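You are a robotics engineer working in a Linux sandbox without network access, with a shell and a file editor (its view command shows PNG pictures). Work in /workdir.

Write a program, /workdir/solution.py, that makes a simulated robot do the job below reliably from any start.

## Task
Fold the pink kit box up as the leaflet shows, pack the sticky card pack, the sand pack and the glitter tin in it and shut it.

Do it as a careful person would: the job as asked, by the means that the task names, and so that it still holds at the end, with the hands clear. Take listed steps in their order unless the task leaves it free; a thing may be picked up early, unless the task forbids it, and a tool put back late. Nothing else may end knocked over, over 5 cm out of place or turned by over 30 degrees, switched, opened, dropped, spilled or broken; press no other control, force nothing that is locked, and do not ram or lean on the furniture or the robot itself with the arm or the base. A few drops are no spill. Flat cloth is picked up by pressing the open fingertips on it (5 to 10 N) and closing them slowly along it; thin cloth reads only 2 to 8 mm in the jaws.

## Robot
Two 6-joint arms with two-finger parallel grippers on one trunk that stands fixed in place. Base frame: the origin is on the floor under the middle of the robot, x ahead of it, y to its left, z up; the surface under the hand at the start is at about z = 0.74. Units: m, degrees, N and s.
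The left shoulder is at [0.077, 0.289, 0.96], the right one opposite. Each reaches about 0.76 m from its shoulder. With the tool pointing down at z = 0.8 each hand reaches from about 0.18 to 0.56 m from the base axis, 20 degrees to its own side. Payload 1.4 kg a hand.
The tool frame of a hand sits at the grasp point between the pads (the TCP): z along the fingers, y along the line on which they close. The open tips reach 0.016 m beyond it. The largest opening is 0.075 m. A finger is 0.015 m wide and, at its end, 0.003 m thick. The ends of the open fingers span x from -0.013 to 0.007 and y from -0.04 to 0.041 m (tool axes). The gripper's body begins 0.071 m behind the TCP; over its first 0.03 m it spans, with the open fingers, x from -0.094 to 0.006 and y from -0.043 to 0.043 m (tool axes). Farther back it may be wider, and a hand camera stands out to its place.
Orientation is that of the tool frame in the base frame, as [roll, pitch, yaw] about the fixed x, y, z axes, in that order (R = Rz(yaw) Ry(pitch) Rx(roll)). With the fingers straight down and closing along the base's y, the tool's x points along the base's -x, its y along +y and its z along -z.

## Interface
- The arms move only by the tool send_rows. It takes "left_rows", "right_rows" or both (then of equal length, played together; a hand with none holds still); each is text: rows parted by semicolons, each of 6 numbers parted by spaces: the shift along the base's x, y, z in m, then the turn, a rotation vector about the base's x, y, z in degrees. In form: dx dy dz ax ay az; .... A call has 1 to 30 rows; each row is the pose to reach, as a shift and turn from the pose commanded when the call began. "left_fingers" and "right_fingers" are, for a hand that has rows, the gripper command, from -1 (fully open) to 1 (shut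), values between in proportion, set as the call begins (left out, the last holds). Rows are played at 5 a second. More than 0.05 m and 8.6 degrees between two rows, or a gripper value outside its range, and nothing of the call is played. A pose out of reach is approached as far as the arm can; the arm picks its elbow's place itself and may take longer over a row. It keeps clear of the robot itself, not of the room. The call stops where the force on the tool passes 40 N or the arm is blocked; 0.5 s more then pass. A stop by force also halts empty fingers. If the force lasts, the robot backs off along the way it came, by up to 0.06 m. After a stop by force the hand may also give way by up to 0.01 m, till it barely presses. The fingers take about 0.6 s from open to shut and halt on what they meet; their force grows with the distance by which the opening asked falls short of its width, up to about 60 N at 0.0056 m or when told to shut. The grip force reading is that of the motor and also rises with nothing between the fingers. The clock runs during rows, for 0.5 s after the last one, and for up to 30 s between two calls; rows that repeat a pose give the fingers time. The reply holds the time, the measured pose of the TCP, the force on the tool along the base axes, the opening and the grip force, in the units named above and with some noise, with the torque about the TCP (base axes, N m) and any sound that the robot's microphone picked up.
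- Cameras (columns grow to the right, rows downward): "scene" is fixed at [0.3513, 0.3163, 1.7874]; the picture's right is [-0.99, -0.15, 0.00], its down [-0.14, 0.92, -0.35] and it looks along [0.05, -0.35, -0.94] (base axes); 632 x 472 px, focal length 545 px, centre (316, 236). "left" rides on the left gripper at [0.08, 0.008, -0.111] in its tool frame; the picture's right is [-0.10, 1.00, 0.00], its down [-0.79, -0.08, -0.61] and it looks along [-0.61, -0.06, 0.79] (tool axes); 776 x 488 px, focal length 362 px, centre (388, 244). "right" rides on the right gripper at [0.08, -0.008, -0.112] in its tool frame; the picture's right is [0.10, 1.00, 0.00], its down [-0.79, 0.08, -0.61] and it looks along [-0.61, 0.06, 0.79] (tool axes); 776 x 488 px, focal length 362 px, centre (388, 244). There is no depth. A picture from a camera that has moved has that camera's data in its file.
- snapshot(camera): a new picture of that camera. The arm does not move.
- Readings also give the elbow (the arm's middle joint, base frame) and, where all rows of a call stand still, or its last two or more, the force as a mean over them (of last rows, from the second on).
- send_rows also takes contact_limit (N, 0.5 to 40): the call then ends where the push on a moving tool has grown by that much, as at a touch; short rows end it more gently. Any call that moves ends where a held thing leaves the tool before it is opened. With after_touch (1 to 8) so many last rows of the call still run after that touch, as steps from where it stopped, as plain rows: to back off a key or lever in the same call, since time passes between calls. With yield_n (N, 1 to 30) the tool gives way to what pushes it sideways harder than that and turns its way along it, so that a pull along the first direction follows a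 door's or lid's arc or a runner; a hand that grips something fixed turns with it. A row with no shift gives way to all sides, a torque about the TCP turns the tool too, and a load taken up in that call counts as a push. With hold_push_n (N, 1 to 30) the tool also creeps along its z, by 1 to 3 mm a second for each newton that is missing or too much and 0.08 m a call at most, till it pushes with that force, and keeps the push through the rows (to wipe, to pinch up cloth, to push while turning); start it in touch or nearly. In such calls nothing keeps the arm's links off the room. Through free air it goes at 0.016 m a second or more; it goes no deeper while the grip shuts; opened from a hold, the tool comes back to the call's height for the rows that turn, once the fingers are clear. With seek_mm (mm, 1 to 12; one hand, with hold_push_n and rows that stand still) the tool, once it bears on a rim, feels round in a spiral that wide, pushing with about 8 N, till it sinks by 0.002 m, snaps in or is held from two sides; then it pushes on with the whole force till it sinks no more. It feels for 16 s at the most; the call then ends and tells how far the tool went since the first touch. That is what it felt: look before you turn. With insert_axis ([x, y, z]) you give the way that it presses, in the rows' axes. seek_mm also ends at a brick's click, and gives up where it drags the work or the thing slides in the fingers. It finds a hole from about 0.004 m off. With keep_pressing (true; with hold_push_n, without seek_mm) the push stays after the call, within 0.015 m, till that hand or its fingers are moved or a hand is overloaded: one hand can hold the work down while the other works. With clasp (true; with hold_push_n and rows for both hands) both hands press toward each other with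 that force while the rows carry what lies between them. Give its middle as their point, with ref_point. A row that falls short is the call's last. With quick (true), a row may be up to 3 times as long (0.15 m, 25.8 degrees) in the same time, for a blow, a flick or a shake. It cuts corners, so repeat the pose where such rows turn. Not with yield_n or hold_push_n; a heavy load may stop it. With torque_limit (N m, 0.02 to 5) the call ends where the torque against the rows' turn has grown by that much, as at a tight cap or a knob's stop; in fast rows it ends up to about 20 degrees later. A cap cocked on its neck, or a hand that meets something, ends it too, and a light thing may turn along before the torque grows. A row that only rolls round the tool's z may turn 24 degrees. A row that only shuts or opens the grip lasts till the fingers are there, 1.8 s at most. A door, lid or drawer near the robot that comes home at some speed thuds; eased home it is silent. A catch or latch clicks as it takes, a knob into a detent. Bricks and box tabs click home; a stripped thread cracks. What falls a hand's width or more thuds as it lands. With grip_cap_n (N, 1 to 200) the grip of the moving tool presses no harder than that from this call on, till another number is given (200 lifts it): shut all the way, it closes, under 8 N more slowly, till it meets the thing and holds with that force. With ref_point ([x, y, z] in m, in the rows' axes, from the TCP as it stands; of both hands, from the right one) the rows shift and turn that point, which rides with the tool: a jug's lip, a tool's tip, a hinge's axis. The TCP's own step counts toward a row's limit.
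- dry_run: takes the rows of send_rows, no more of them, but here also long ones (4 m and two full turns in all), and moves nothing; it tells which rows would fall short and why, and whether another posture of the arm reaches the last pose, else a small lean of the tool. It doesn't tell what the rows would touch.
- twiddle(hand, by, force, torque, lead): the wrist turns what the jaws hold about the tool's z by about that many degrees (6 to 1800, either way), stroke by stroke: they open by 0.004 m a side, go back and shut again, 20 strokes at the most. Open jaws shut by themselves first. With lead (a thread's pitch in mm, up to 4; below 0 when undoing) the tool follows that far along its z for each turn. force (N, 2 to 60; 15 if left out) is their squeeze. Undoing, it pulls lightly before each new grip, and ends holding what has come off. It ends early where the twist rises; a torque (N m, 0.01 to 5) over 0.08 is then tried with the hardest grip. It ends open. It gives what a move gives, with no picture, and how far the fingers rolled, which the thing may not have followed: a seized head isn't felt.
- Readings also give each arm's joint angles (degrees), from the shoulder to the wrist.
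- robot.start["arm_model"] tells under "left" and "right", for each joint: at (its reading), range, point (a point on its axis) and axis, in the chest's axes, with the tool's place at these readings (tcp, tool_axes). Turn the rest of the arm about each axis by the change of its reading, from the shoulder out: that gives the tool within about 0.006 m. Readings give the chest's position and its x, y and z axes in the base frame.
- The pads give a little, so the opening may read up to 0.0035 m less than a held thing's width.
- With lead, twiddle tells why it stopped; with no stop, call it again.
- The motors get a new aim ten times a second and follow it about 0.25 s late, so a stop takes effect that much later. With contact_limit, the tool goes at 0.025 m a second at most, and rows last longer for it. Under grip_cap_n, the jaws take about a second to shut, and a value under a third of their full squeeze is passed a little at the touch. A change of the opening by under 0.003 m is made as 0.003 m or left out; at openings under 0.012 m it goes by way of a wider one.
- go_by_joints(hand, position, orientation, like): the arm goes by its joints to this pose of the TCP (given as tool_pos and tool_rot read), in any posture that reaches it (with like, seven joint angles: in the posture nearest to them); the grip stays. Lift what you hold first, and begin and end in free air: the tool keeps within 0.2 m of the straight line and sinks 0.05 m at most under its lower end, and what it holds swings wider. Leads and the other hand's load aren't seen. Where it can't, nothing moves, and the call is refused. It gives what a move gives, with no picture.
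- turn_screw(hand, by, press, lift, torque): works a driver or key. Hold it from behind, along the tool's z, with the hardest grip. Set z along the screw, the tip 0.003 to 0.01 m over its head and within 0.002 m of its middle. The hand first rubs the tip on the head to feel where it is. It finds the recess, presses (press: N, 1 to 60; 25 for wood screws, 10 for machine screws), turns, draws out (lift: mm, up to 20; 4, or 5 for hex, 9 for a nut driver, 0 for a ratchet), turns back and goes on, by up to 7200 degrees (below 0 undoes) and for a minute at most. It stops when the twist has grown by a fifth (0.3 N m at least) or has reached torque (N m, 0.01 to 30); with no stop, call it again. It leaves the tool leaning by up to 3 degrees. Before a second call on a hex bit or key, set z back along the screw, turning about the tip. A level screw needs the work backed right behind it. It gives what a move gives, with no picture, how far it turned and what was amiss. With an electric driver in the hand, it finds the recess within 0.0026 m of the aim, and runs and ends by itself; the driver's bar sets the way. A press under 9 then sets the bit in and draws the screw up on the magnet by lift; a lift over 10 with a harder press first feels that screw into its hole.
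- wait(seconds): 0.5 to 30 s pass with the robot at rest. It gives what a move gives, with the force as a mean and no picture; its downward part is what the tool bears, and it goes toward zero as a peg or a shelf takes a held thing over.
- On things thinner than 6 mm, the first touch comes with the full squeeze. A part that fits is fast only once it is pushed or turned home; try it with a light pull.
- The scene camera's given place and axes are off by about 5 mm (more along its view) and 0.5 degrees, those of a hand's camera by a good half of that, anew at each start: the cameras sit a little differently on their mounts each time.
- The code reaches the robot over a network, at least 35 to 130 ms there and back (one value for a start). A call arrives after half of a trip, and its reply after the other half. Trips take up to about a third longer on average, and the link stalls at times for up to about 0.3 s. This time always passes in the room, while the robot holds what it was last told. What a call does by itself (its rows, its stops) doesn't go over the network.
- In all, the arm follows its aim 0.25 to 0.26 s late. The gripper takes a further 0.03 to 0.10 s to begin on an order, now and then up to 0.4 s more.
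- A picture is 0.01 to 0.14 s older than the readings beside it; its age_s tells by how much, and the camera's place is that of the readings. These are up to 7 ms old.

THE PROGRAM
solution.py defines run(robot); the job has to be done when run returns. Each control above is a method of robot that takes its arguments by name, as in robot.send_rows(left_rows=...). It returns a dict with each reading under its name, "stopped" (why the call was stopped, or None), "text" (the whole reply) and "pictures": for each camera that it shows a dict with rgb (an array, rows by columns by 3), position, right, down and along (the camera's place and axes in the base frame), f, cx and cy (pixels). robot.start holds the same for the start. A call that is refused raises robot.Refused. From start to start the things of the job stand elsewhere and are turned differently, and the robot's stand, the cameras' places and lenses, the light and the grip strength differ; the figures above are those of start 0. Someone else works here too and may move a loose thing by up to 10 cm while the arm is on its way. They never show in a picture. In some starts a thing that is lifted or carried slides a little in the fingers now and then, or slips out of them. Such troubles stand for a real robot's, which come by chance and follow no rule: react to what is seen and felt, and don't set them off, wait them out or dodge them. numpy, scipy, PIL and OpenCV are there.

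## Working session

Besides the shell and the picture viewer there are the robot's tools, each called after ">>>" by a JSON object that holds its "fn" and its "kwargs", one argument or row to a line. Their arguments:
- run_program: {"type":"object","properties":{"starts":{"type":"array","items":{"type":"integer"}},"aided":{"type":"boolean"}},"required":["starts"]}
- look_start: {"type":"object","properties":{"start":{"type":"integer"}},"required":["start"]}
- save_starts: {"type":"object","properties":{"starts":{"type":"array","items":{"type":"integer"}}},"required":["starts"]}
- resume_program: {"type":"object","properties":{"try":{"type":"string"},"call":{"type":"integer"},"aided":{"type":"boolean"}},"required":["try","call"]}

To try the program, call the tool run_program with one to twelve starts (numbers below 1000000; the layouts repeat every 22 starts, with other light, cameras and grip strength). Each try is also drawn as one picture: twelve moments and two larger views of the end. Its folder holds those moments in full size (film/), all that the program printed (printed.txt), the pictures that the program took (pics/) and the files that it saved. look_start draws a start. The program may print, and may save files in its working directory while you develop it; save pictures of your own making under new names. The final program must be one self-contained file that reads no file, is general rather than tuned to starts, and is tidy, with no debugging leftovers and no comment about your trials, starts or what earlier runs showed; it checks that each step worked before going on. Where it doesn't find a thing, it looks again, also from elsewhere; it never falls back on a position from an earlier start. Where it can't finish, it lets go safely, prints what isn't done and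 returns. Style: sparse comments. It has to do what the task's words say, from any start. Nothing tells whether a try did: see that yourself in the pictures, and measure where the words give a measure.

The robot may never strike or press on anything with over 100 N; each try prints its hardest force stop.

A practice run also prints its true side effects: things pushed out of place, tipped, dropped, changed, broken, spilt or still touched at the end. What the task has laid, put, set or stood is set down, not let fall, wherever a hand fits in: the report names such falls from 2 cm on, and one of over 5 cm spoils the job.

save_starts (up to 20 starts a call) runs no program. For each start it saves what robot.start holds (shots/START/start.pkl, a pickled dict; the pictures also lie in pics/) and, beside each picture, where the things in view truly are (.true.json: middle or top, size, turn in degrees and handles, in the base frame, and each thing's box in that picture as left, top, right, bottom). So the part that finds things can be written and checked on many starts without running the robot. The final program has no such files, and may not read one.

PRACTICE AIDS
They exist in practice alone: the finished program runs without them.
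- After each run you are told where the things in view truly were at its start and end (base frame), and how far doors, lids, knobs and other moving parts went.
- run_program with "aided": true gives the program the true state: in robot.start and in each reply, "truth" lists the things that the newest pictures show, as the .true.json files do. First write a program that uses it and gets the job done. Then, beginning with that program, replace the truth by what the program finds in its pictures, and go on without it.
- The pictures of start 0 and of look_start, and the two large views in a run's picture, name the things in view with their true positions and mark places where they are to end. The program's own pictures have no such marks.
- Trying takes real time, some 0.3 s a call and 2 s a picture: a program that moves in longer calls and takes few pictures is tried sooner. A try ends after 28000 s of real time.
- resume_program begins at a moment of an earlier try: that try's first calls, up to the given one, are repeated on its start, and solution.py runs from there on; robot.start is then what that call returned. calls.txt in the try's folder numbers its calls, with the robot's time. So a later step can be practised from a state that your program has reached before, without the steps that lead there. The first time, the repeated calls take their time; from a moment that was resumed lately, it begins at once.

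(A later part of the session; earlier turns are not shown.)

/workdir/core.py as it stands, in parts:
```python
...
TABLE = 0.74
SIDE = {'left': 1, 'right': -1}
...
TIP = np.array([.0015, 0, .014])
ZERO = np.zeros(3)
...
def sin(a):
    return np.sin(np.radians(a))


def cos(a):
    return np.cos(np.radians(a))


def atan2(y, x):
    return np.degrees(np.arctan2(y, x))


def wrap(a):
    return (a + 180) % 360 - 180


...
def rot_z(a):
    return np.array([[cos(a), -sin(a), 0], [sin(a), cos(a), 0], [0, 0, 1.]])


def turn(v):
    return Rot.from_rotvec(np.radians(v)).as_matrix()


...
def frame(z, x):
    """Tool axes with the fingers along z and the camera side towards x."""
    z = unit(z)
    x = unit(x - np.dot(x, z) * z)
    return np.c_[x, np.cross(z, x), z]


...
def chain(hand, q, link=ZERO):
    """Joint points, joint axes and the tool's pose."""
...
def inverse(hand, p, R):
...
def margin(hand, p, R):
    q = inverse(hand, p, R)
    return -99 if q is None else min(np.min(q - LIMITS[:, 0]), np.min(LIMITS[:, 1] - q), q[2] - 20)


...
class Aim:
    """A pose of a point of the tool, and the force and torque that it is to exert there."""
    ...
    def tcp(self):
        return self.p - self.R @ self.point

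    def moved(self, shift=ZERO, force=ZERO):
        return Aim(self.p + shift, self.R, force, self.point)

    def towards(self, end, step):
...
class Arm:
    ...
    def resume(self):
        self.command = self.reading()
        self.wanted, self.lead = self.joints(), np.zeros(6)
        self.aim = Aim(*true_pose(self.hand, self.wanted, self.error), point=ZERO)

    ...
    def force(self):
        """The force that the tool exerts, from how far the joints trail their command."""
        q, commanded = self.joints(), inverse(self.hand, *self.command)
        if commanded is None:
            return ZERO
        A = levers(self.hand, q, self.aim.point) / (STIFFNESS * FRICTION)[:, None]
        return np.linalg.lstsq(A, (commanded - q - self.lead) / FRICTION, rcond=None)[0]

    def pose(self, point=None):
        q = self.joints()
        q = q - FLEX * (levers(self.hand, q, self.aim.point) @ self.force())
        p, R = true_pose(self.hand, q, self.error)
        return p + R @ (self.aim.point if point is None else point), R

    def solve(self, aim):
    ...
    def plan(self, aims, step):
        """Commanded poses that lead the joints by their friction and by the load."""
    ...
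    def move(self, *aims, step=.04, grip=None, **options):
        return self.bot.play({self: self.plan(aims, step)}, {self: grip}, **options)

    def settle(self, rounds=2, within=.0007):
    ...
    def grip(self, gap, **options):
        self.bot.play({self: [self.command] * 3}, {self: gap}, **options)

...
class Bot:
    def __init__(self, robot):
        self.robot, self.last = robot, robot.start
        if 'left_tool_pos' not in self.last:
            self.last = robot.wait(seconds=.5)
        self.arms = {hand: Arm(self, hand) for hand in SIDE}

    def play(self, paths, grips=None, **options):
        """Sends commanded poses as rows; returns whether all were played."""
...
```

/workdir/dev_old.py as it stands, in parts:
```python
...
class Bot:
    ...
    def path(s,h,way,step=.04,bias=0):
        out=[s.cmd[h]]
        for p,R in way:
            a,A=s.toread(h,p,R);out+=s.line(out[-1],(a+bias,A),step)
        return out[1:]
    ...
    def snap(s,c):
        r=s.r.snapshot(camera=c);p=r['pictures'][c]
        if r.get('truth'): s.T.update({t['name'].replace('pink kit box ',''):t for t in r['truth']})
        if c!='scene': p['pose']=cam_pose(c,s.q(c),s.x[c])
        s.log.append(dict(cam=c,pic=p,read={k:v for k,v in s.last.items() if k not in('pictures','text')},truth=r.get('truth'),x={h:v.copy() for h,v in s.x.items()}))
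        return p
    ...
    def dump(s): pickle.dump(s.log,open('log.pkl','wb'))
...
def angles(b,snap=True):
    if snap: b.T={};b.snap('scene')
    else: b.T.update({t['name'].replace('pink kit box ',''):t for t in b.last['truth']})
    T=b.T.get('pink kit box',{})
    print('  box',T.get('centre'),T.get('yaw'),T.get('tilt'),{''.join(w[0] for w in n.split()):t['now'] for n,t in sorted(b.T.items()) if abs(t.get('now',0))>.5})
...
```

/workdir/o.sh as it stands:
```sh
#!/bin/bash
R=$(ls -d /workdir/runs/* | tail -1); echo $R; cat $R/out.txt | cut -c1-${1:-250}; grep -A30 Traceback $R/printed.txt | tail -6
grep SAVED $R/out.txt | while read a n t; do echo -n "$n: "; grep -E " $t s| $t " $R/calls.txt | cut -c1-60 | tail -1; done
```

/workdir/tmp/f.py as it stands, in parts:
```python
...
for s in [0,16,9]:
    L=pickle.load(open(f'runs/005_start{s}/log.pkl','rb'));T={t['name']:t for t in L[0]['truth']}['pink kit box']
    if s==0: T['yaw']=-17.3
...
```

```bash
cd /workdir && cat > model.py <<'E'
from core import *

# The blank, in mm: x across, y from the front wall to the lid, z from the middle of the card.
CARD = 2.4
UP = np.array([0, 0, 1.])
HAND = {-1: 'left ', 1: 'right '}


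def mirrored(half):
    return half + [(-x, y) for x, y in half[::-1]]


def blank():
    """For each panel: its parent, a point on its crease, the way that it extends, and its outline."""
    panels = {
        'base': (None, (0, 0), (0, 1), mirrored([(76.5, -69), (76.5, 69)])),
        'front wall': ('base', (0, -69), (0, -1), mirrored([(77.5, -114), (77.5, -69)])),
        'wall top': ('front wall', (0, -114), (0, -1), mirrored([(73.5, -121), (73.5, -114)])),
        'inner wall': ('wall top', (0, -121), (0, -1),
                       mirrored([(22, -163.4), (25, -166.4), (57, -166.4), (60, -163.4), (70.6, -163.4), (73.5, -121)])),
        'back wall': ('base', (0, 69), (0, 1), mirrored([(76.5, 69), (76.5, 114)])),
        'lid': ('back wall', (0, 114), (0, 1), mirrored([(72.2, 114), (72.2, 242)])),
        'lid flap': ('lid', (0, 242), (0, 1), mirrored([(66.8, 242), (55.4, 277.8)]))}
    for s, name in HAND.items():
        for panel, parent, crease, way, outline in (
                ('side', 'base', (76.5, 0), (1, 0), [(76.5, -66), (121.1, -66), (121.1, 66), (76.5, 66)]),
                ('front ear', name + 'side', (100, -66), (0, -1),
                 [(79.5, -66), (79.5, -124.1), (109.2, -124.1), (119.3, -103.8), (119.3, -66)]),
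                ('back ear', name + 'side', (100, 66), (0, 1),
                 [(119.3, 66), (119.3, 97.8), (109.2, 117.6), (79.5, 117.6), (79.5, 66)]),
                ('lid wing', 'lid', (72.2, 178), (1, 0),
                 [(72.2, 119), (78, 120.6), (85.8, 125.3), (93.8, 134.1), (101.7, 146.2), (108.7, 160.3),
                  (108.7, 220.3), (72.2, 234.5)])):
            panels[name + panel] = (parent, (s * crease[0], crease[1]), (s * way[0], way[1]),
                                    [(s * x, y) for x, y in outline[::s]])
    return {name: (parent, np.r_[crease, 0.], np.r_[way, 0.], np.c_[outline, np.zeros(len(outline))])
            for name, (parent, crease, way, outline) in panels.items()}


PANELS = blank()


class Box:
    """The pose of the box and the angles of its creases."""

    def __init__(self, centre, R, angles=None):
        self.centre, self.R = np.array(centre, float), R
        self.angles = dict(dict.fromkeys(PANELS, 0.), **(angles or {}))

    @staticmethod
    def lying(x, y, yaw, angles=None):
        return Box([x, y, TABLE + CARD / 2000], rot_z(yaw), angles)

    def yaw(self):
        return atan2(self.R[1, 0], self.R[0, 0])

    def bent(self, angles):
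        return Box(self.centre, self.R, dict(self.angles, **angles))

    def tipped(self, panel, angle):
        """The box turned up about the crease of a panel that stays where it is."""
        crease, way = PANELS[panel][1:3]
        R = self.R @ turn(np.cross(UP, way) * angle)
        return Box(self.centre + (self.R - R) @ crease / 1000, R, dict(self.angles, **{panel: self.angles[panel] + angle}))

    def place(self, panel):
        parent, crease, way, _ = PANELS[panel]
        if parent is None:
            return self.centre, self.R
        p, R = self.place(parent)
        folded = R @ turn(np.cross(way, UP) * self.angles[panel])
        return p + (R - folded) @ crease / 1000, folded

    def at(self, point, panel='base'):
        p, R = self.place(panel)
        return p + np.asarray(point, float) @ R.T / 1000

    def local(self, p):
        return (p - self.centre) @ self.R * 1000

    def aim(self, point, axes, panel='base', force=ZERO, tip=TIP):
        return Aim(self.at(point, panel), self.place(panel)[1] @ axes, self.R @ np.array(force, float), tip)
E
cat > feas.py <<'E'
from model import *
np.set_printoptions(precision=2,suppress=True,linewidth=200)
def ring(c,r,ax):
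    a=np.arange(8)*45;u=np.eye(3)[(ax+1)%3];v=np.eye(3)[(ax+2)%3]
    return [np.array(c)+r*(cos(t)*u+sin(t)*v) for t in a]
def handpts(g,hand):
    P=[]
    for s in (1,-1):
        P+=[(7,s*(g/2+11),-22),(7,s*(g/2+24),-52),(7,s*(g/2+24),-70),(-60,s*(g/2+10),-55),(-94,s*43,-71),(6,s*43,-71),(-94,s*43,-101),(6,s*43,-101)]
    P+=ring((-44,0,-101),30,2)+ring((-44,0,-150),32,2)+ring((-44,0,-195),35,2)
    y=8*SIDE[hand]
    P+=[(x,y+dy,z) for x,z in [(64,-124),(97,-99),(111,-117),(78,-142)] for dy in (-22,22)]+[(20,0,-128),(45,0,-128)]
    return np.array(P,float)/1000
def body(hand,a,g=0):
    p,R=a.tcp(),a.R;q=inverse(hand,p,R);H=p+handpts(g,hand)@R.T
    if q is None: return H,np.zeros((1,3))+9
    P=chain(hand,q)[0];t=np.linspace(0,1,7)[:,None]
    return H,np.vstack([P[2]+(P[3]-P[2])*t,P[4]])
def check(hand,a,g=0):
    H,A=body(hand,a,g);m=margin(hand,a.tcp(),a.R)
    table=min(H[:,2].min()-TABLE,A[:,2].min()-.04-TABLE)*1000
    plate=min(np.max(np.c_[H[:,0]-.16,H[:,2]-.90],1).min(),np.max(np.c_[A[:,0]-.16,A[:,2]-.90],1).min()-.04)*1000
    return m,table,plate
def apart(a,b,ga=0,gb=0):
    from scipy.spatial.distance import cdist
    H1,A1=body('left',a,ga);H2,A2=body('right',b,gb)
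    return min(cdist(H1,H2).min()-.01,cdist(H1,A2).min()-.04,cdist(A1,H2).min()-.04,cdist(A1,A2).min()-.08)*1000
def worst(L): return np.array([check(*x) for x in L]).min(0)
E
cat > tmp/f1.py <<'E'
import sys;sys.path.insert(0,'/workdir')
from feas import *
def side(box,s,a,lean,r=22):
    n=HAND[s]+'side';return box.bent({n:a}).aim((s*(76.5+r),0,0),frame([-s*cos(lean),sin(lean),0],np.array([0,-1.,0])),n)
out=[]
for yaw in (-90,-105,-120,-135,-150,-165):
  best=[]
  for x in np.arange(.32,.49,.04):
    for y in np.arange(-.12,.2,.04):
      for lean in (0,10,20,28):
        box=Box.lying(x,y,yaw)
        w=worst([('left',side(box,s,a,lean)) for s in (1,-1) for a in (40,90,150)])
        best.append((round(min(w[0],w[1]*2,w[2]/2),1),round(x,2),round(y,2),lean,w.round()))
  best.sort(key=lambda v:-v[0]);print(yaw);[print('  ',*b) for b in best[:6]]
E
python3 tmp/f1.py
```

```text
-90
   13.7 0.36 0.16 28 [14. 11. 42.]
   12.4 0.4 0.16 28 [12. 11. 77.]
   8.2 0.44 0.16 28 [ 8. 11. 66.]
   5.3 0.32 0.16 20 [ 5. 14. 12.]
   2.4 0.36 0.16 20 [ 2. 14. 52.]
   0.9 0.32 0.12 28 [ 1. 11.  2.]
-105
   26.2 0.44 0.16 20 [26. 14. 84.]
   26.0 0.4 0.16 20 [26. 14. 54.]
   24.4 0.48 0.16 20 [24. 14. 83.]
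   22.9 0.4 0.12 28 [24. 11. 48.]
   22.9 0.4 0.16 28 [25. 11. 48.]
   22.9 0.44 0.12 28 [25. 11. 78.]
-120
   27.3 0.44 0.08 20 [27. 14. 65.]
   25.4 0.44 0.12 20 [25. 14. 68.]
   22.9 0.44 0.04 28 [27. 11. 50.]
   22.9 0.44 0.08 28 [29. 11. 55.]
   22.9 0.44 0.12 28 [27. 11. 63.]
   22.9 0.44 0.16 28 [25. 11. 60.]
-135
   15.3 0.44 0.04 28 [20. 11. 31.]
   14.0 0.44 0.08 28 [14. 11. 31.]
   13.7 0.44 0.0 28 [22. 11. 27.]
   12.0 0.44 -0.04 28 [20. 11. 24.]
   10.9 0.44 -0.08 28 [15. 11. 22.]
   6.9 0.4 -0.04 20 [22. 14. 14.]
-150
   -31.4 0.36 -0.08 28 [ 13.  11. -63.]
   -31.4 0.36 -0.04 28 [ 22.  11. -63.]
   -31.4 0.36 0.0 28 [ 18.  11. -63.]
   -31.4 0.36 0.04 28 [ 14.  11. -63.]
   -31.4 0.36 0.08 28 [  8.  11. -63.]
   -31.4 0.36 0.12 28 [  3.  11. -63.]
-165
   -32.9 0.32 0.16 20 [-25.  14. -66.]
   -34.3 0.32 0.04 28 [ -8.  11. -69.]
   -34.3 0.32 0.08 28 [ -7.  11. -69.]
   -34.3 0.32 0.12 28 [ -9.  11. -69.]
   -34.3 0.32 0.16 28 [-14.  11. -69.]
   -99.0 0.32 -0.12 0 [-99.  17. -64.]
```

```bash
cd /workdir && cat > poses.py <<'E'
from model import *
X,Y=np.eye(3)[:2]
def on_side(box,s,a=None,y=0,lean=20,r=22,force=ZERO):
    """fingers astride side s, pointing towards +y by lean"""
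    n=HAND[s]+'side';box=box if a is None else box.bent({n:a})
    return box.aim((s*(76.5+r),y,0),frame([-s*cos(lean),sin(lean),0],-Y*np.sign(lean)),n,force)
def ear_push(box,s,e,a,lean=42,r=40,off=5):
    """e=-1 front, +1 back"""
    n=HAND[s]+('front ear' if e<0 else 'back ear');p=box.bent({n:a}).at((s*(76.5+21),e*(66+r),-off),n)
    return Aim(p,box.R@frame([0,-e*sin(lean),-cos(lean)],e*Y))
def hook(box,phi,gap=None,tilt=None,xs=1,fw=90,r=35,x=0):
    b=box.bent({'front wall':fw,'wall top':phi/2,'inner wall':phi/2})
    I=box.local(b.at((x,-121-r,-1.2),'inner wall'));O=np.array([x,-70.2,22])
    t=np.clip(atan2(*(I-O)[:0:-1]),0,60) if tilt is None else tilt
    g=(I[1]-O[1])/cos(t) if gap is None else gap
    R=frame([0,sin(t),-cos(t)],X*xs)
    return box.aim(I,R,tip=TIP+[0,np.sign(R[1,1]+R[2,1])*g/2000,0]),g,t
E
cat > tmp/f2.py <<'E'
import sys;sys.path.insert(0,'/workdir')
from feas import *
from poses import *
W,H='left','right'
UPS={'left side':88,'right side':88}
for yaw in (-135,-150,-165,-180,-195):
  best=[]
  for x in np.arange(.30,.45,.03):
    for y in np.arange(-.09,.1,.03):
        box=Box.lying(x,y,yaw,UPS)
        A=[worst([(W,ear_push(box,s,-1,a)) for s in (1,-1) for a in (-10,90,150)]),worst([(H,ear_push(box,s,1,a)) for s in (1,-1) for a in (-10,90,150)])]
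        sc=lambda w:min(w[0],w[1]*2,w[2]/2)
        A.append(max([worst([(W,on_side(box,s,None,-45,30))]) for s in (1,-1)],key=sc))
        A.append(max([worst([(H,on_side(box,s,None,45,-30)),(H,on_side(box.tipped('back wall',15),s,None,45,-30))]) for s in (1,-1)],key=sc))
        A.append(max([worst([(W,*hook(box,p,xs=xs)[:2]) for p in (45,90,135)]+[(W,hook(box,0,0,55,xs,fw)[0]) for fw in (6,50)]) for xs in (1,-1)],key=sc))
        best.append((round(min(map(sc,A)),1),round(x,2),round(y,2),*[a.round() for a in A]))
  best.sort(key=lambda v:-v[0]);print(yaw);[print('  ',*b) for b in best[:4]]
E
python3 tmp/f2.py
```

```text
-135
   -48.2 0.33 -0.09 [ 28.  42. -96.] [-23.  42. 116.] [57. 51. 71.] [ -5.  40. 136.] [ 14.  21. -92.]
   -48.2 0.33 -0.06 [ 24.  42. -96.] [-18.  42. 116.] [51. 51. 71.] [ -0.  40. 129.] [  4.  21. -92.]
   -48.2 0.33 -0.03 [ 20.  42. -96.] [-13.  42. 116.] [46. 51. 71.] [  4.  40. 115.] [-10.  21. -92.]
   -57.1 0.3 -0.09 [  24.   42. -114.] [-23.  42.  86.] [51. 51. 41.] [ -3.  40. 143.] [ -14.   21. -111.]
-150
   -9.9 0.39 -0.09 [37. 42.  4.] [-10.  42. 136.] [ 74.  51. 132.] [  6.  40. 118.] [21. 21. -5.]
   -16.8 0.36 0.06 [  5.  42. -26.] [  2.  42. 111.] [ 52.  51. 130.] [32. 41. 95.] [-17.  21. -31.]
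   -17.5 0.36 -0.09 [ 34.  42. -26.] [-10.  42. 127.] [ 72.  51. 120.] [  8.  40. 137.] [ 12.  21. -35.]
   -17.5 0.36 -0.06 [ 27.  42. -26.] [ -4.  42. 125.] [ 67.  51. 123.] [ 12.  40. 135.] [ 12.  21. -35.]
-165
   24.3 0.42 0.0 [28. 42. 50.] [ 24.  42. 117.] [ 61.  51. 155.] [ 40.  41. 122.] [35. 21. 82.]
   22.8 0.39 -0.03 [25. 42. 46.] [ 24.  42. 122.] [ 66.  51. 140.] [ 36.  41. 106.] [38. 21. 52.]
   22.4 0.42 -0.03 [31. 42. 50.] [ 22.  42. 119.] [ 60.  51. 151.] [ 34.  41. 123.] [37. 21. 82.]
   22.0 0.42 0.03 [25. 42. 51.] [ 22.  42. 116.] [ 61.  51. 155.] [ 45.  41. 120.] [34. 21. 82.]
-180
   31.7 0.42 -0.03 [41. 42. 89.] [38. 42. 92.] [ 58.  51. 100.] [ 44.  40. 147.] [ 32.  21. 132.]
   30.8 0.39 -0.03 [34. 42. 75.] [31. 42. 82.] [ 51.  51. 145.] [ 45.  40. 157.] [ 32.  21. 120.]
   30.7 0.39 -0.06 [37. 42. 73.] [31. 42. 88.] [ 50.  51. 137.] [ 44.  40. 159.] [ 34.  21. 120.]
   30.5 0.39 0.0 [32. 42. 77.] [32. 42. 77.] [ 52.  51. 152.] [ 46.  40. 152.] [ 30.  21. 120.]
-195
   22.0 0.42 -0.03 [ 22.  42. 116.] [25. 42. 51.] [ 51.  51. 125.] [ 49.  40. 140.] [ 24.  21. 125.]
   21.8 0.39 0.03 [ 24.  42. 122.] [25. 42. 46.] [ 45.  51. 106.] [ 53.  40. 138.] [ 22.  21. 126.]
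   21.6 0.39 0.0 [ 30.  42. 120.] [22. 42. 47.] [ 50.  51. 104.] [ 51.  40. 141.] [ 28.  21. 124.]
   18.6 0.39 -0.03 [ 35.  42. 118.] [19. 42. 49.] [ 54.  51. 103.] [ 50.  40. 144.] [ 28.  21. 126.]
```

```bash
cd /workdir && cp dev.py tmp/dev_v1.py && cp steps.py tmp/steps_v1.py && cat > dev.py <<'E'
import pickle,sys,cv2,hashlib,os
from poses import *
np.set_printoptions(precision=1,suppress=True,linewidth=200)
def quiet(): sys.stdout=open('out.txt','w',buffering=1)
def truth(b): return {t['name'].replace('pink kit box ',''):t for t in b.last.get('truth',[])}
def truebox(b):
    T=truth(b);t=T['pink kit box'];A=[(0,0)];W=[t['centre'][:2]]
    for n in ('back wall','front wall','left side','right side'):
        if n in T: A.append(PANELS[n][1][:2]);W.append(T[n]['pivot'][:2])
    A=np.array(A)/1000;W=np.array(W);yaw=t['yaw']
    return Box.lying(*(W-A@rot_z(yaw)[:2,:2].T).mean(0),yaw,{n:T[n]['now'] for n in PANELS if 'now' in T.get(n,{})})
def ang(b): return ' '.join('%s=%.0f'%(''.join(w[0] for w in n.split()),t['now']) for n,t in sorted(truth(b).items()) if abs(t.get('now',0))>1.5)
def now(b,n): return truth(b).get(n,{}).get('now',np.nan)
def st(b,box,arm=None,m=''):
    t=truth(b).get('pink kit box');s=''
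    if t: s='box %s %.0f %g'%(box.local(np.array(t['centre'])).round().astype(int),wrap(t['yaw']-box.yaw()),t['tilt'])
    if arm: s='e%s F%s g%.1f '%((box.R.T@(arm.pose()[0]-arm.aim.p)*1000).round().astype(int),(box.R.T@arm.force()).round().astype(int),arm.gap())+s
    snd=[l for l in b.last['text'].split('\n') if 'sound' in l or 'click' in l or 'heard' in l]
    print('#%d'%getattr(b.robot,'n',0),m,s,ang(b),*snd)
def snap(b,c):
    r=b.robot.snapshot(camera=c)
    if r.get('truth'): b.last=dict(b.last,truth=r['truth'])
    return r['pictures'][c]
def home(a): a.go(Aim([.25,.5*SIDE[a.hand],.98],DOWN,point=ZERO))
def pad(sign,gap=75): return TIP+[0,sign*gap/2000,0]
def key(r): return hashlib.md5(str((r['time'],list(r['left_tool_pos']),list(r['right_tool_pos']))).encode()).hexdigest()[:12]
class Tap:
    def __init__(s,robot,b,n=0): s.robot=robot;s.b=b;s.Refused=robot.Refused;s.start=robot.start;s.n=n
    def __getattr__(s,name):
        def call(**kw):
            r=getattr(s.robot,name)(**kw);s.n+=1
            if 'left_tool_pos' in r and name!='dry_run':
                pickle.dump(({h:{k:v for k,v in a.__dict__.items() if k!='bot'} for h,a in s.b.arms.items()},s.b.memo,s.n),open('/workdir/tmp/st/%s.pkl'%key(r),'wb'))
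            return r
        return call
def begin(robot,name=None,call=0):
    quiet();b=Bot(robot);b.memo={}
    if name:
        d=pickle.load(open('/workdir/tmp/%s.pkl'%name,'rb'))
        for h,a in b.arms.items(): a.error=d['x'][h];a.cov=d['P'][h];a.resume();a.command=d['cmd'][h]
    else:
        d,b.memo,call=pickle.load(open('/workdir/tmp/st/%s.pkl'%key(robot.start),'rb'))
        for h,a in b.arms.items(): a.__dict__.update(d[h])
    b.robot=Tap(robot,b,call);return b,b.arms['left'],b.arms['right']
def wait(b,t): b.last=b.robot.wait(seconds=t)
def back(a,mm): return a.moved(-a.R[:,2]*mm/1000)
def lifted(a,mm): return a.moved(UP*mm/1000)
E
cat > steps.py <<'E'
from dev import *
def land(b,box,arm,at,R,pt=TIP,gap=None,high=60,go=True):
    at=np.array(at,float);A=lambda v,f=ZERO:box.aim(v,R,force=f,tip=pt)
    (arm.go if go else arm.move)(A(at+UP*high));arm.move(A(at+UP*5),grip=gap);arm.settle()
    arm.move(A(at-UP*3.5),step=.003)
    for i in range(3):
        p=box.local(arm.pose()[0])
        if p[2]-box.local(arm.aim.p)[2]>1.6: break
        arm.move(arm.aim.moved(-UP*.002))
    return np.array([at[0],at[1],p[2]+.3])
def hold(b,box,arm,at,away,tilt=30,press=22,gap=75,high=70):
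    away=np.array([*away,0.]);R=frame(-away*sin(tilt)-UP*cos(tilt),away)
    p=land(b,box,arm,[*at,1.2],R,gap=gap,high=high);arm.move(box.aim(p,R,force=-UP*press));return arm.aim
def against(b,arm,holder,aims,step=.04,share=.6,grip=None):
    rows=[];hrows=[];base=holder.aim
    for end in aims:
        for a in arm.aim.towards(end,step):
            rows+=arm.plan([a],1)[-1:];f=-a.force*share;f[2]=base.force[2]
            hrows+=holder.plan([base.moved(force=f)],1)[-1:]
    return b.play({arm:rows,holder:hrows},{arm:grip})
def drag(b,box,arm,goal,at=(0,0),x=(0,-1,0),press=9,tilt=0):
    x=np.array(x,float);R=frame(-x*sin(tilt)-UP*cos(tilt),x);p=land(b,box,arm,[*at,1.2],R,gap=75)
    a0=box.aim(p,R,force=-UP*press);a1=goal.aim(p,R,force=-UP*press);d=a1.p-a0.p;t=wrap(goal.yaw()-box.yaw())
    n=np.hypot(np.linalg.norm(d),np.radians(t)*.04);f=d/n*.6*press;tq=UP*np.radians(t)*.04/n*.6*press*.04
    arm.move(a0,Aim(a0.p,a0.R,a0.force+f,torque=tq),Aim(a1.p,a1.R,a1.force+f,torque=tq),step=.012);st(b,goal,arm,'dragged')
    arm.move(a1.moved(),a1.moved(UP*.07))
def lever(b,box,arm,holder,s,peak=22,push=8):
    out=s*X;T=lambda t:frame(-out*sin(t)-UP*cos(t),-Y);R=T(8);pt=pad(np.sign(R[:,1]@out));length=197.5
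    A=lambda v,f=ZERO,t=8:box.aim(v,T(t),force=f,tip=pt);edge=out*121.1-UP*1.2
    z=land(b,box,arm,edge+out*7,R,pt,75)[2];edge[2]=z
    arm.move(A(edge+out*7-UP*.3),A(edge-out*8-UP*.3),step=.003);e=box.local(arm.pose()[0]);st(b,box,arm,'z %.1f touch %s'%(z,e));e[2]=z
    arm.aim=A(e,-out*3);arm.wanted=arm.solve(arm.aim)
    def at(a,n=push):
        along=out*cos(a)+UP*sin(a);normal=UP*cos(a)-out*sin(a)
        return A(e+(along-out)*length,-along*n+normal*min(1,a/20),np.interp(a,[12,peak],[8,4]))
    against(b,arm,holder,[at(0)],share=.4)
    path=np.r_[np.cumsum([2,2,3,4,5]),np.arange(24,np.radians(peak)*length,8),np.radians(peak)*length]/length*57.3
    against(b,arm,holder,map(at,path),share=.4);wait(b,2);st(b,box,arm,'peak')
    against(b,arm,holder,[at(12),at(10,0).moved(),A(e+out*20+UP*35)],step=.015,share=.4);st(b,box,arm,'off')
def first_side(b,box,W,H,s):
    A=HAND[-s]+'side';B=HAND[s]+'side'
    def under(a,r,t=40):
        R=frame([-s*sin(t),0,-cos(t)],-Y)
        return box.aim(np.array([-s*76.5,0,0])+np.array([s*cos(a),0,sin(a)])*r,R,tip=pad(np.sign(R[0,1]*s)))
    W.move(under(8,222),under(1,215),under(1,180),step=.02);st(b,box,W,'under')
    W.move(*[under(a,176) for a in (15,30,45,60)],step=.02);st(b,box,W,60)
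    up=box.tipped(A,60);W.move(on_side(up,s,0),step=.012,grip=0);wait(b,1.5);st(b,box,W,'grip')
    H.move(H.aim.moved(),back(H.aim,70));home(H);st(b,box,W,'free')
    W.move(*[on_side(box.tipped(A,t),s,60-t) for t in (45,30,15,0)],step=.02);st(b,box,W,'down')
    overfold(b,box,W,s,60)
def overfold(b,box,W,s,a0,peak=150):
    W.move(*[on_side(box,s,a,force=-UP*3) for a in np.linspace(a0,peak,8)]);wait(b,3);st(b,box,W,'peak')
    W.move(*[on_side(box,s,a) for a in np.linspace(peak,88,5)])
def release(b,box,W,gap=25):
    W.grip(gap);W.move(back(W.aim,60));st(b,box,W,'released')
def take(b,box,arm,aim,go=True,gap=30):
    (arm.go if go else arm.move)(back(aim,60));arm.move(back(aim,35),grip=gap);arm.move(aim,step=.02);arm.settle();arm.grip(0);st(b,box,arm,'taken')
E
cat > solution.py <<'E'
import sys
sys.path.insert(0,'/workdir')
from steps import *
def run(robot):
    b,L,R=begin(robot,'s0',35);snap(b,'scene');box=truebox(b)
    drag(b,box,R,Box.lying(.42,0.045,-120));box=truebox(b)
    hold(b,box,R,(93,0),(1,0),tilt=35,press=17);st(b,box,R,'hold')
    lever(b,box,L,R,-1)
    first_side(b,box,L,R,-1);release(b,box,L);box=truebox(b)
    take(b,box,L,on_side(box,1,40));overfold(b,box,L,1,40);st(b,box,L)
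    release(b,box,L)
E
```

```text
(no output)
```

>>> {"fn": "resume_program", "kwargs": {
  "try": "007_start1",
  "call": 35,
  "aided": true
}}

```text
start 1: the program crashed; ended at 94 s after 36 calls; force stops 0; side effects: none; picture: runs/027_start1/film.png
truly, at the start (base frame, m): pink kit box middle [0.416, -0.038, 0.741], turned -92.0 degrees; sticky card pack middle [0.37, -0.352, 0.748], turned 7.0 degrees; pink kit box inside top [0.417, -0.038, 0.743], turned -92.0 degrees; sand pack middle [0.609, 0.262, 0.749], turned 132.0 degrees; glitter tin middle [0.383, 0.231, 0.749], turned -76.0 degrees; pink kit box right front ear middle [0.319, -0.134, 0.741], turned to -0.0 degrees (shut 90.0, open 0.0); pink kit box right side middle [0.413, -0.137, 0.741], turned to -0.0 degrees (shut 90.0, open 0.0); pink kit box front wall middle [0.324, -0.035, 0.741], turned to -0.0 degrees (shut 90.0, open 0.0); pink kit box right back ear middle [0.504, -0.139, 0.741], turned to 0.0 degrees (shut 90.0, open 0.0); pink kit box wall top middle [0.298, -0.035, 0.741], turned to -0.0 degrees (shut 90.0, open 0.0); pink kit box left front ear middle [0.324, 0.064, 0.741], turned to -0.0 degrees (shut 90.0, open 0.0); pink kit box inner wall middle [0.273, -0.034, 0.741], turned to 0.0 degrees (shut 90.0, open 0.0); pink kit box left side middle [0.419, 0.061, 0.741], turned to -0.0 degrees (shut 90.0, open 0.0); pink kit box back wall middle [0.507, -0.04, 0.741], turned to -0.0 degrees (shut 90.0, open 0.0); pink kit box right lid wing middle [0.594, -0.132, 0.741], turned to 0.0 degrees (shut 90.0, open 0.0); pink kit box left back ear middle [0.51, 0.058, 0.741], turned to 0.0 degrees (shut 90.0, open 0.0)
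truly, at the end (base frame, m): pink kit box middle [0.412, 0.027, 0.741], turned -104.0 degrees; sticky card pack middle [0.37, -0.352, 0.748], turned 7.0 degrees; pink kit box inside top [0.413, 0.027, 0.743], turned -104.0 degrees; sand pack middle [0.609, 0.262, 0.749], turned 132.0 degrees; glitter tin middle [0.383, 0.231, 0.749], turned -76.0 degrees; pink kit box left side middle [0.431, 0.104, 0.764], turned to 84.1 degrees (shut 90.0, open 0.0); pink kit box left front ear middle [0.341, 0.132, 0.763], turned to -10.9 degrees (shut 90.0, open 0.0); pink kit box left back ear middle [0.52, 0.087, 0.763], turned to -11.1 degrees (shut 90.0, open 0.0); pink kit box front wall middle [0.323, 0.049, 0.742], turned to 0.1 degrees (shut 90.0, open 0.0); pink kit box wall top middle [0.297, 0.056, 0.742], turned to 1.3 degrees (shut 90.0, open 0.0); pink kit box back wall middle [0.501, 0.005, 0.743], turned to 4.2 degrees (shut 90.0, open 0.0); pink kit box inner wall middle [0.273, 0.062, 0.742], turned to 0.2 degrees (shut 90.0, open 0.0); pink kit box right side middle [0.388, -0.066, 0.753], turned to 29.5 degrees (shut 90.0, open 0.0); pink kit box right front ear middle [0.297, -0.043, 0.753], turned to 1.1 degrees (shut 90.0, open 0.0); pink kit box left lid wing middle [0.609, 0.07, 0.749], turned to 0.0 degrees (shut 90.0, open 0.0); pink kit box right back ear middle [0.477, -0.088, 0.753], turned to 0.0 degrees (shut 90.0, open 0.0)
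truly, parts that move: pink kit box right front ear turns from 90 (shut) to 0 (open) degrees: -0 at the start, -0 to 3.4 on the way, 1.1 at the end; pink kit box right side turns from 90 (shut) to 0 (open) degrees: -0 at the start, -0 to 58.5 on the way, 29.5 at the end; pink kit box front wall turns from 90 (shut) to 0 (open) degrees: -0 at the start, -0 to 2.5 on the way, 0.1 at the end; pink kit box right back ear turns from 90 (shut) to 0 (open) degrees: 0 at the start, 0 to 0 on the way, 0 at the end; pink kit box wall top turns from 90 (shut) to 0 (open) degrees: -0 at the start, -0 to 1.3 on the way, 1.3 at the end; pink kit box left front ear turns from 90 (shut) to 0 (open) degrees: -0 at the start, -27.8 to -0 on the way, -10.9 at the end; pink kit box inner wall turns from 90 (shut) to 0 (open) degrees: 0 at the start, 0 to 0.2 on the way, 0.2 at the end; pink kit box left side turns from 90 (shut) to 0 (open) degrees: -0 at the start, -0 to 148.2 on the way, 84.1 at the end
Traceback (most recent call last):
  File "solution.py", line 10, in run
    take(b,box,L,on_side(box,1,40));overfold(b,box,L,1,40);st(b,box,L)
    ~~~~^^^^^^^^^^^^^^^^^^^^^^^^^^^
  File "/workdir/steps.py", line 57, in take
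    (arm.go if go else arm.move)(back(aim,60));arm.move(back(aim,35),grip=gap);arm.move(aim,step=.02);arm.settle();arm.grip(0);st(b,box,arm,'taken')
    ~~~~~~~~~~~~~~~~~~~~~~~~~~~~^^^^^^^^^^^^^^
  File "/workdir/core.py", line 253, in go
    q = self.solve(aim)
  File "/workdir/core.py", line 214, in solve
    raise Failed('a pose is out of reach')
core.Failed: a pose is out of reach
```

```bash
cd /workdir && ./o.sh
```

```text
/workdir/runs/027_start1
#42 dragged e[ 1 -1  0] F[ -5  -1 -13] g75.0 box [21  5  0] 16 0 
#49 hold e[-2 -4  0] F[  2   0 -14] g75.0 box [-1  0  1] 0 0 
#55 z -1.8 touch [-120.    -0.5   -1.8] e[-7 -1  0] F[2 1 3] g75.0 box [-1  0  1] 0 0 
#58 peak e[-1  0  0] F[ 7  0 -2] g75.0 box [ 4  0 27] 0 20 bw=6 ls=5 rs=20
#59 off e[ 0  1 -1] F[ 0 -1 -3] g75.0 box [-1  0  3] 0 2 rs=2
#60 under e[-8 -2 -3] F[ 4  0 -3] g75.0 box [0 0 6] 0 4 rs=4
#61 60 e[-9  0 -5] F[4 1 1] g75.0 box [33 -1 69] 1 56 bw=17 ls=5 rs=49
#63 grip e[ -4 -15  -4] F[ 5  6 -5] g2.1 box [32 -7 68] 6 59 bw=21 fw=2 ls=2 rfe=2 rlw=7 rs=58
#65 free e[ 1 -3  0] F[-1  1  0] g2.1 box [44  6 76] 9 53 bw=5 ls=7 rfe=3 rs=40
#66 down e[ 6 -6  3] F[-2  2 -3] g2.1 box [4 1 6] 4 3 bw=5 fw=2 ls=57 rs=30
#68 peak e[ 2 -1 -1] F[-1  1 -4] g2.3 box [ 4 -3  0] -1 0 bw=3 lbe=-28 lfe=-28 ls=148 rs=30
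#71 released e[1 3 0] F[ 0 -1  1] g25.1 box [-2 -2  0] 0 0 bw=4 lbe=-11 lfe=-11 ls=84 rs=30
    ~~~~~~~~~~~~~~~~~~~~~~~~~~~~^^^^^^^^^^^^^^
  File "/workdir/core.py", line 253, in go
    q = self.solve(aim)
  File "/workdir/core.py", line 214, in solve
    raise Failed('a pose is out of reach')
core.Failed: a pose is out of reach
```

```bash
cd /workdir && cat >> steps.py <<'E'
def pry1(b,box,arm,s,peak=45,press=16,squeeze=12,lean=0,xs=-1,y=0):
    out=s*X;G=58
    def A(t,z=0,f=0,gap=G):
        R=turn(np.cross(out,UP)*t)@frame([0,sin(lean),-cos(lean)],Y*xs)
        return box.aim(out*71+Y*y+UP*(1.2+z),R,force=-UP*f,tip=pad(-np.sign(R[:,1]@out),gap+3))
    arm.go(A(-3.5,60));arm.move(A(-3.5,6),grip=G);arm.settle();arm.move(A(-3.5,-3),step=.003);st(b,box,arm,'down')
    z=box.local(arm.pose()[0])[2]-1.2
    arm.move(A(-3.5,z,press));st(b,box,arm,'press %.1f'%z)
    arm.move(A(-3.5,z,press,48.6),grip=0,grip_cap_n=squeeze);arm.grip(0);st(b,box,arm,'squeeze %s'%b.last[arm.hand+'_gripper_force'])
    for t0,t1 in ((0,10),(15,25),(30,peak)):
        arm.move(*[A(t,z,press,48.6) for t in np.arange(t0,t1+1,2.5)]);st(b,box,arm,'%d %s'%(t1,b.last[arm.hand+'_gripper_force']))
    wait(b,2);arm.move(A(25,z,press,48.6));st(b,box,arm,'back');arm.move(A(25,z,4,60),grip=60,grip_cap_n=200);arm.move(A(10,60));st(b,box,arm,'off')
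E
cat > solution.py <<'E'
import sys
sys.path.insert(0,'/workdir')
from steps import *
def run(robot):
    b,L,R=begin(robot,'s0',35);snap(b,'scene');box=truebox(b)
    pry1(b,box,L,1,lean=0)
    box=truebox(b);pry1(b,box,L,-1,lean=25,peak=40)
E
```

```text
(no output)
```

>>> {"fn": "resume_program", "kwargs": {
  "try": "007_start1",
  "call": 35,
  "aided": true
}}

```text
start 1: the program crashed; ended at 33 s after 1 calls; force stops 0; side effects: none; picture: runs/028_start1/film.png
truly, at the start (base frame, m): pink kit box middle [0.416, -0.038, 0.741], turned -92.0 degrees; sticky card pack middle [0.37, -0.352, 0.748], turned 7.0 degrees; pink kit box inside top [0.417, -0.038, 0.743], turned -92.0 degrees; sand pack middle [0.609, 0.262, 0.749], turned 132.0 degrees; glitter tin middle [0.383, 0.231, 0.749], turned -76.0 degrees; pink kit box right front ear middle [0.319, -0.134, 0.741], turned to -0.0 degrees (shut 90.0, open 0.0); pink kit box right side middle [0.413, -0.137, 0.741], turned to -0.0 degrees (shut 90.0, open 0.0); pink kit box front wall middle [0.324, -0.035, 0.741], turned to -0.0 degrees (shut 90.0, open 0.0); pink kit box right back ear middle [0.504, -0.139, 0.741], turned to 0.0 degrees (shut 90.0, open 0.0); pink kit box wall top middle [0.298, -0.035, 0.741], turned to -0.0 degrees (shut 90.0, open 0.0); pink kit box left front ear middle [0.324, 0.064, 0.741], turned to -0.0 degrees (shut 90.0, open 0.0); pink kit box inner wall middle [0.273, -0.034, 0.741], turned to 0.0 degrees (shut 90.0, open 0.0); pink kit box left side middle [0.419, 0.061, 0.741], turned to -0.0 degrees (shut 90.0, open 0.0); pink kit box back wall middle [0.507, -0.04, 0.741], turned to -0.0 degrees (shut 90.0, open 0.0); pink kit box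 right lid wing middle [0.594, -0.132, 0.741], turned to 0.0 degrees (shut 90.0, open 0.0); pink kit box left back ear middle [0.51, 0.058, 0.741], turned to 0.0 degrees (shut 90.0, open 0.0)
truly, at the end (base frame, m): pink kit box middle [0.416, -0.038, 0.741], turned -92.0 degrees; sticky card pack middle [0.37, -0.352, 0.748], turned 7.0 degrees; pink kit box inside top [0.417, -0.038, 0.743], turned -92.0 degrees; sand pack middle [0.609, 0.262, 0.749], turned 132.0 degrees; glitter tin middle [0.383, 0.231, 0.749], turned -76.0 degrees
truly, parts that move: pink kit box right front ear turns from 90 (shut) to 0 (open) degrees: -0 at the start, -0 to -0 on the way, -0 at the end; pink kit box right side turns from 90 (shut) to 0 (open) degrees: -0 at the start, -0 to -0 on the way, -0 at the end; pink kit box front wall turns from 90 (shut) to 0 (open) degrees: -0 at the start, -0 to -0 on the way, -0 at the end; pink kit box right back ear turns from 90 (shut) to 0 (open) degrees: 0 at the start, 0 to 0 on the way, 0 at the end; pink kit box wall top turns from 90 (shut) to 0 (open) degrees: -0 at the start, -0 to -0 on the way, -0 at the end; pink kit box left front ear turns from 90 (shut) to 0 (open) degrees: -0 at the start, -0 to -0 on the way, -0 at the end; pink kit box inner wall turns from 90 (shut) to 0 (open) degrees: 0 at the start, 0 to 0 on the way, 0 at the end; pink kit box left side turns from 90 (shut) to 0 (open) degrees: -0 at the start, -0 to -0 on the way, -0 at the end
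Traceback (most recent call last):
  File "solution.py", line 6, in run
    pry1(b,box,L,1,lean=0)
    ~~~~^^^^^^^^^^^^^^^^^^
  File "/workdir/steps.py", line 63, in pry1
    arm.go(A(-3.5,60));arm.move(A(-3.5,6),grip=G);arm.settle();arm.move(A(-3.5,-3),step=.003);st(b,box,arm,'down')
    ~~~~~~^^^^^^^^^^^^
  File "/workdir/core.py", line 253, in go
    q = self.solve(aim)
  File "/workdir/core.py", line 214, in solve
    raise Failed('a pose is out of reach')
core.Failed: a pose is out of reach
```

```bash
cd /workdir && ./o.sh
```

```text
/workdir/runs/028_start1
    ~~~~~~^^^^^^^^^^^^
  File "/workdir/core.py", line 253, in go
    q = self.solve(aim)
  File "/workdir/core.py", line 214, in solve
    raise Failed('a pose is out of reach')
core.Failed: a pose is out of reach
```

```bash
cd /workdir && cat > solution.py <<'E'
import sys
sys.path.insert(0,'/workdir')
from steps import *
def run(robot):
    b,L,R=begin(robot,'s0',35);snap(b,'scene');box=truebox(b)
    pry1(b,box,L,-1,lean=22,peak=35,y=-30)
    box=truebox(b);pry1(b,box,L,1,lean=15,y=-45)
E
```

```text
(no output)
```

>>> {"fn": "resume_program", "kwargs": {
  "try": "007_start1",
  "call": 35,
  "aided": true
}}

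```text
start 1: the program crashed; ended at 53 s after 16 calls; force stops 0; side effects: none; picture: runs/029_start1/film.png
truly, at the start (base frame, m): pink kit box middle [0.416, -0.038, 0.741], turned -92.0 degrees; sticky card pack middle [0.37, -0.352, 0.748], turned 7.0 degrees; pink kit box inside top [0.417, -0.038, 0.743], turned -92.0 degrees; sand pack middle [0.609, 0.262, 0.749], turned 132.0 degrees; glitter tin middle [0.383, 0.231, 0.749], turned -76.0 degrees; pink kit box right front ear middle [0.319, -0.134, 0.741], turned to -0.0 degrees (shut 90.0, open 0.0); pink kit box right side middle [0.413, -0.137, 0.741], turned to -0.0 degrees (shut 90.0, open 0.0); pink kit box front wall middle [0.324, -0.035, 0.741], turned to -0.0 degrees (shut 90.0, open 0.0); pink kit box right back ear middle [0.504, -0.139, 0.741], turned to 0.0 degrees (shut 90.0, open 0.0); pink kit box wall top middle [0.298, -0.035, 0.741], turned to -0.0 degrees (shut 90.0, open 0.0); pink kit box left front ear middle [0.324, 0.064, 0.741], turned to -0.0 degrees (shut 90.0, open 0.0); pink kit box inner wall middle [0.273, -0.034, 0.741], turned to 0.0 degrees (shut 90.0, open 0.0); pink kit box left side middle [0.419, 0.061, 0.741], turned to -0.0 degrees (shut 90.0, open 0.0); pink kit box back wall middle [0.507, -0.04, 0.741], turned to -0.0 degrees (shut 90.0, open 0.0); pink kit box right lid wing middle [0.594, -0.132, 0.741], turned to 0.0 degrees (shut 90.0, open 0.0); pink kit box left back ear middle [0.51, 0.058, 0.741], turned to 0.0 degrees (shut 90.0, open 0.0)
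truly, at the end (base frame, m): pink kit box middle [0.409, -0.03, 0.742], turned -93.0 degrees; sticky card pack middle [0.37, -0.352, 0.748], turned 7.0 degrees; pink kit box inside top [0.41, -0.03, 0.743], turned -93.0 degrees; sand pack middle [0.609, 0.262, 0.749], turned 132.0 degrees; glitter tin middle [0.383, 0.231, 0.749], turned -76.0 degrees; pink kit box left side middle [0.413, 0.069, 0.742], turned to 1.9 degrees (shut 90.0, open 0.0); pink kit box left front ear middle [0.319, 0.073, 0.742], turned to 0.0 degrees (shut 90.0, open 0.0); pink kit box front wall middle [0.317, -0.026, 0.742], turned to 0.0 degrees (shut 90.0, open 0.0); pink kit box left back ear middle [0.504, 0.064, 0.742], turned to 0.0 degrees (shut 90.0, open 0.0); pink kit box wall top middle [0.291, -0.025, 0.742], turned to -0.0 degrees (shut 90.0, open 0.0); pink kit box inner wall middle [0.265, -0.024, 0.742], turned to -0.0 degrees (shut 90.0, open 0.0); pink kit box back wall middle [0.5, -0.035, 0.742], turned to 0.0 degrees (shut 90.0, open 0.0); pink kit box right side middle [0.404, -0.129, 0.742], turned to 0.0 degrees (shut 90.0, open 0.0); pink kit box right front ear middle [0.31, -0.125, 0.742], turned to 0.0 degrees (shut 90.0, open 0.0); pink kit box left lid wing middle [0.594, 0.05, 0.742], turned to 0.0 degrees (shut 90.0, open 0.0); pink kit box lid middle [0.587, -0.039, 0.742], turned to -0.0 degrees (shut 90.0, open 0.0)
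truly, parts that move: pink kit box right front ear turns from 90 (shut) to 0 (open) degrees: -0 at the start, -0 to -0 on the way, 0 at the end; pink kit box right side turns from 90 (shut) to 0 (open) degrees: -0 at the start, -0 to -0 on the way, 0 at the end; pink kit box front wall turns from 90 (shut) to 0 (open) degrees: -0 at the start, -0 to -0 on the way, 0 at the end; pink kit box right back ear turns from 90 (shut) to 0 (open) degrees: 0 at the start, 0 to 0 on the way, 0 at the end; pink kit box wall top turns from 90 (shut) to 0 (open) degrees: -0 at the start, -0 to -0 on the way, -0 at the end; pink kit box left front ear turns from 90 (shut) to 0 (open) degrees: -0 at the start, -0 to -0 on the way, 0 at the end; pink kit box inner wall turns from 90 (shut) to 0 (open) degrees: 0 at the start, 0 to 0 on the way, -0 at the end; pink kit box left side turns from 90 (shut) to 0 (open) degrees: -0 at the start, -0 to 13.6 on the way, 1.9 at the end
Traceback (most recent call last):
  File "solution.py", line 7, in run
    box=truebox(b);pry1(b,box,L,1,lean=15,y=-45)
                   ~~~~^^^^^^^^^^^^^^^^^^^^^^^^^
  File "/workdir/steps.py", line 63, in pry1
    arm.go(A(-3.5,60));arm.move(A(-3.5,6),grip=G);arm.settle();arm.move(A(-3.5,-3),step=.003);st(b,box,arm,'down')
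    ~~~~~~^^^^^^^^^^^^
  File "/workdir/core.py", line 253, in go
    q = self.solve(aim)
  File "/workdir/core.py", line 214, in solve
    raise Failed('a pose is out of reach')
core.Failed: a pose is out of reach
```

```bash
cd /workdir && ./o.sh
```

```text
/workdir/runs/029_start1
#41 down e[-2 -1  3] F[ 1  2 -5] g58.0 box [0 0 1] 0 0 
#42 press 0.3 e[-2  1  0] F[-2 -1 -9] g57.7 box [0 0 0] 0 0 
#44 squeeze 9.5 e[-3  0  0] F[  1   0 -19] g46.2 box [-2  0  1] 0 0 
#45 10 7.5 e[-1 -1  0] F[ 0 -1 -9] g46.0 box [-2  0  0] 0 0 ls=14
#46 25 0.1 e[ 4  0 -3] F[ -1   0 -15] g25.5 box [-4 -1  1] 0 0 ls=2
#47 35 0.0 e[  8  -2 -11] F[ 0  0 -3] g0.2 box [-7 -1  1] -1 0 ls=2
#49 back e[-4 -8 -9] F[ 2  1 -3] g0.2 box [-19 -10   1] -2 0 ls=2
#51 off e[-4  0 -1] F[1 0 0] g60.0 box [-8 -7  1] -1 0 ls=2
    ~~~~~~^^^^^^^^^^^^
  File "/workdir/core.py", line 253, in go
    q = self.solve(aim)
  File "/workdir/core.py", line 214, in solve
    raise Failed('a pose is out of reach')
core.Failed: a pose is out of reach
```

```bash
cd /workdir && cat >> steps.py <<'E'
def between(a,b,t):
    return Box.lying(*(a.centre+(b.centre-a.centre)*t)[:2],a.yaw()+wrap(b.yaw()-a.yaw())*t,a.angles)
def carry(b,box,arm,goal,pose):
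    n=int(max(abs(wrap(goal.yaw()-box.yaw()))/6,np.linalg.norm(goal.centre-box.centre)/.02))+1
    arm.move(*[lifted(pose(between(box,goal,t)),4) for t in np.linspace(0,1,n+1)],pose(goal));arm.settle();st(b,goal,arm,'carried');return goal
def ear(b,box,arm,s,e,peak=152,a0=-11):
    P=lambda a,**k:ear_push(box,s,e,a,**k)
    arm.move(lifted(P(a0,off=14),50),grip=0);arm.move(P(a0,off=14))
    arm.move(*[P(a) for a in np.arange(a0,90,10)],P(90));st(b,box,arm,90)
    arm.move(*[P(a) for a in np.arange(100,peak,10)],P(peak));wait(b,2.5);st(b,box,arm,peak)
    arm.move(*[P(a) for a in (135,115,95,75)],lifted(P(75),50));st(b,box,arm,'ear done')
E
cat > solution.py <<'E'
import sys
sys.path.insert(0,'/workdir')
from steps import *
def run(robot):
    b,L,R=begin(robot);box=truebox(b)
    box=carry(b,box,L,Box.lying(.42,.05,-122),lambda bx:on_side(bx,-1,88));release(b,box,L);box=truebox(b)
    take(b,box,L,on_side(box,1,40,y=-20,lean=25));overfold(b,box,L,1,40)
    L.move(on_side(box,1,88,lean=25))
    box=carry(b,box,L,Box.lying(.40,-.0,180),lambda bx:on_side(bx,1,88,lean=25));release(b,box,L);box=truebox(b)
    take(b,box,L,on_side(box,-1,88,y=-45,lean=30),go=False);L.move(on_side(box,-1,88,y=-45,lean=30,force=-UP*8))
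    R.go(lifted(ear_push(box,1,1,0),70))
    ear(b,box,R,1,1);ear(b,box,R,-1,1)
E
```

```text
(no output)
```

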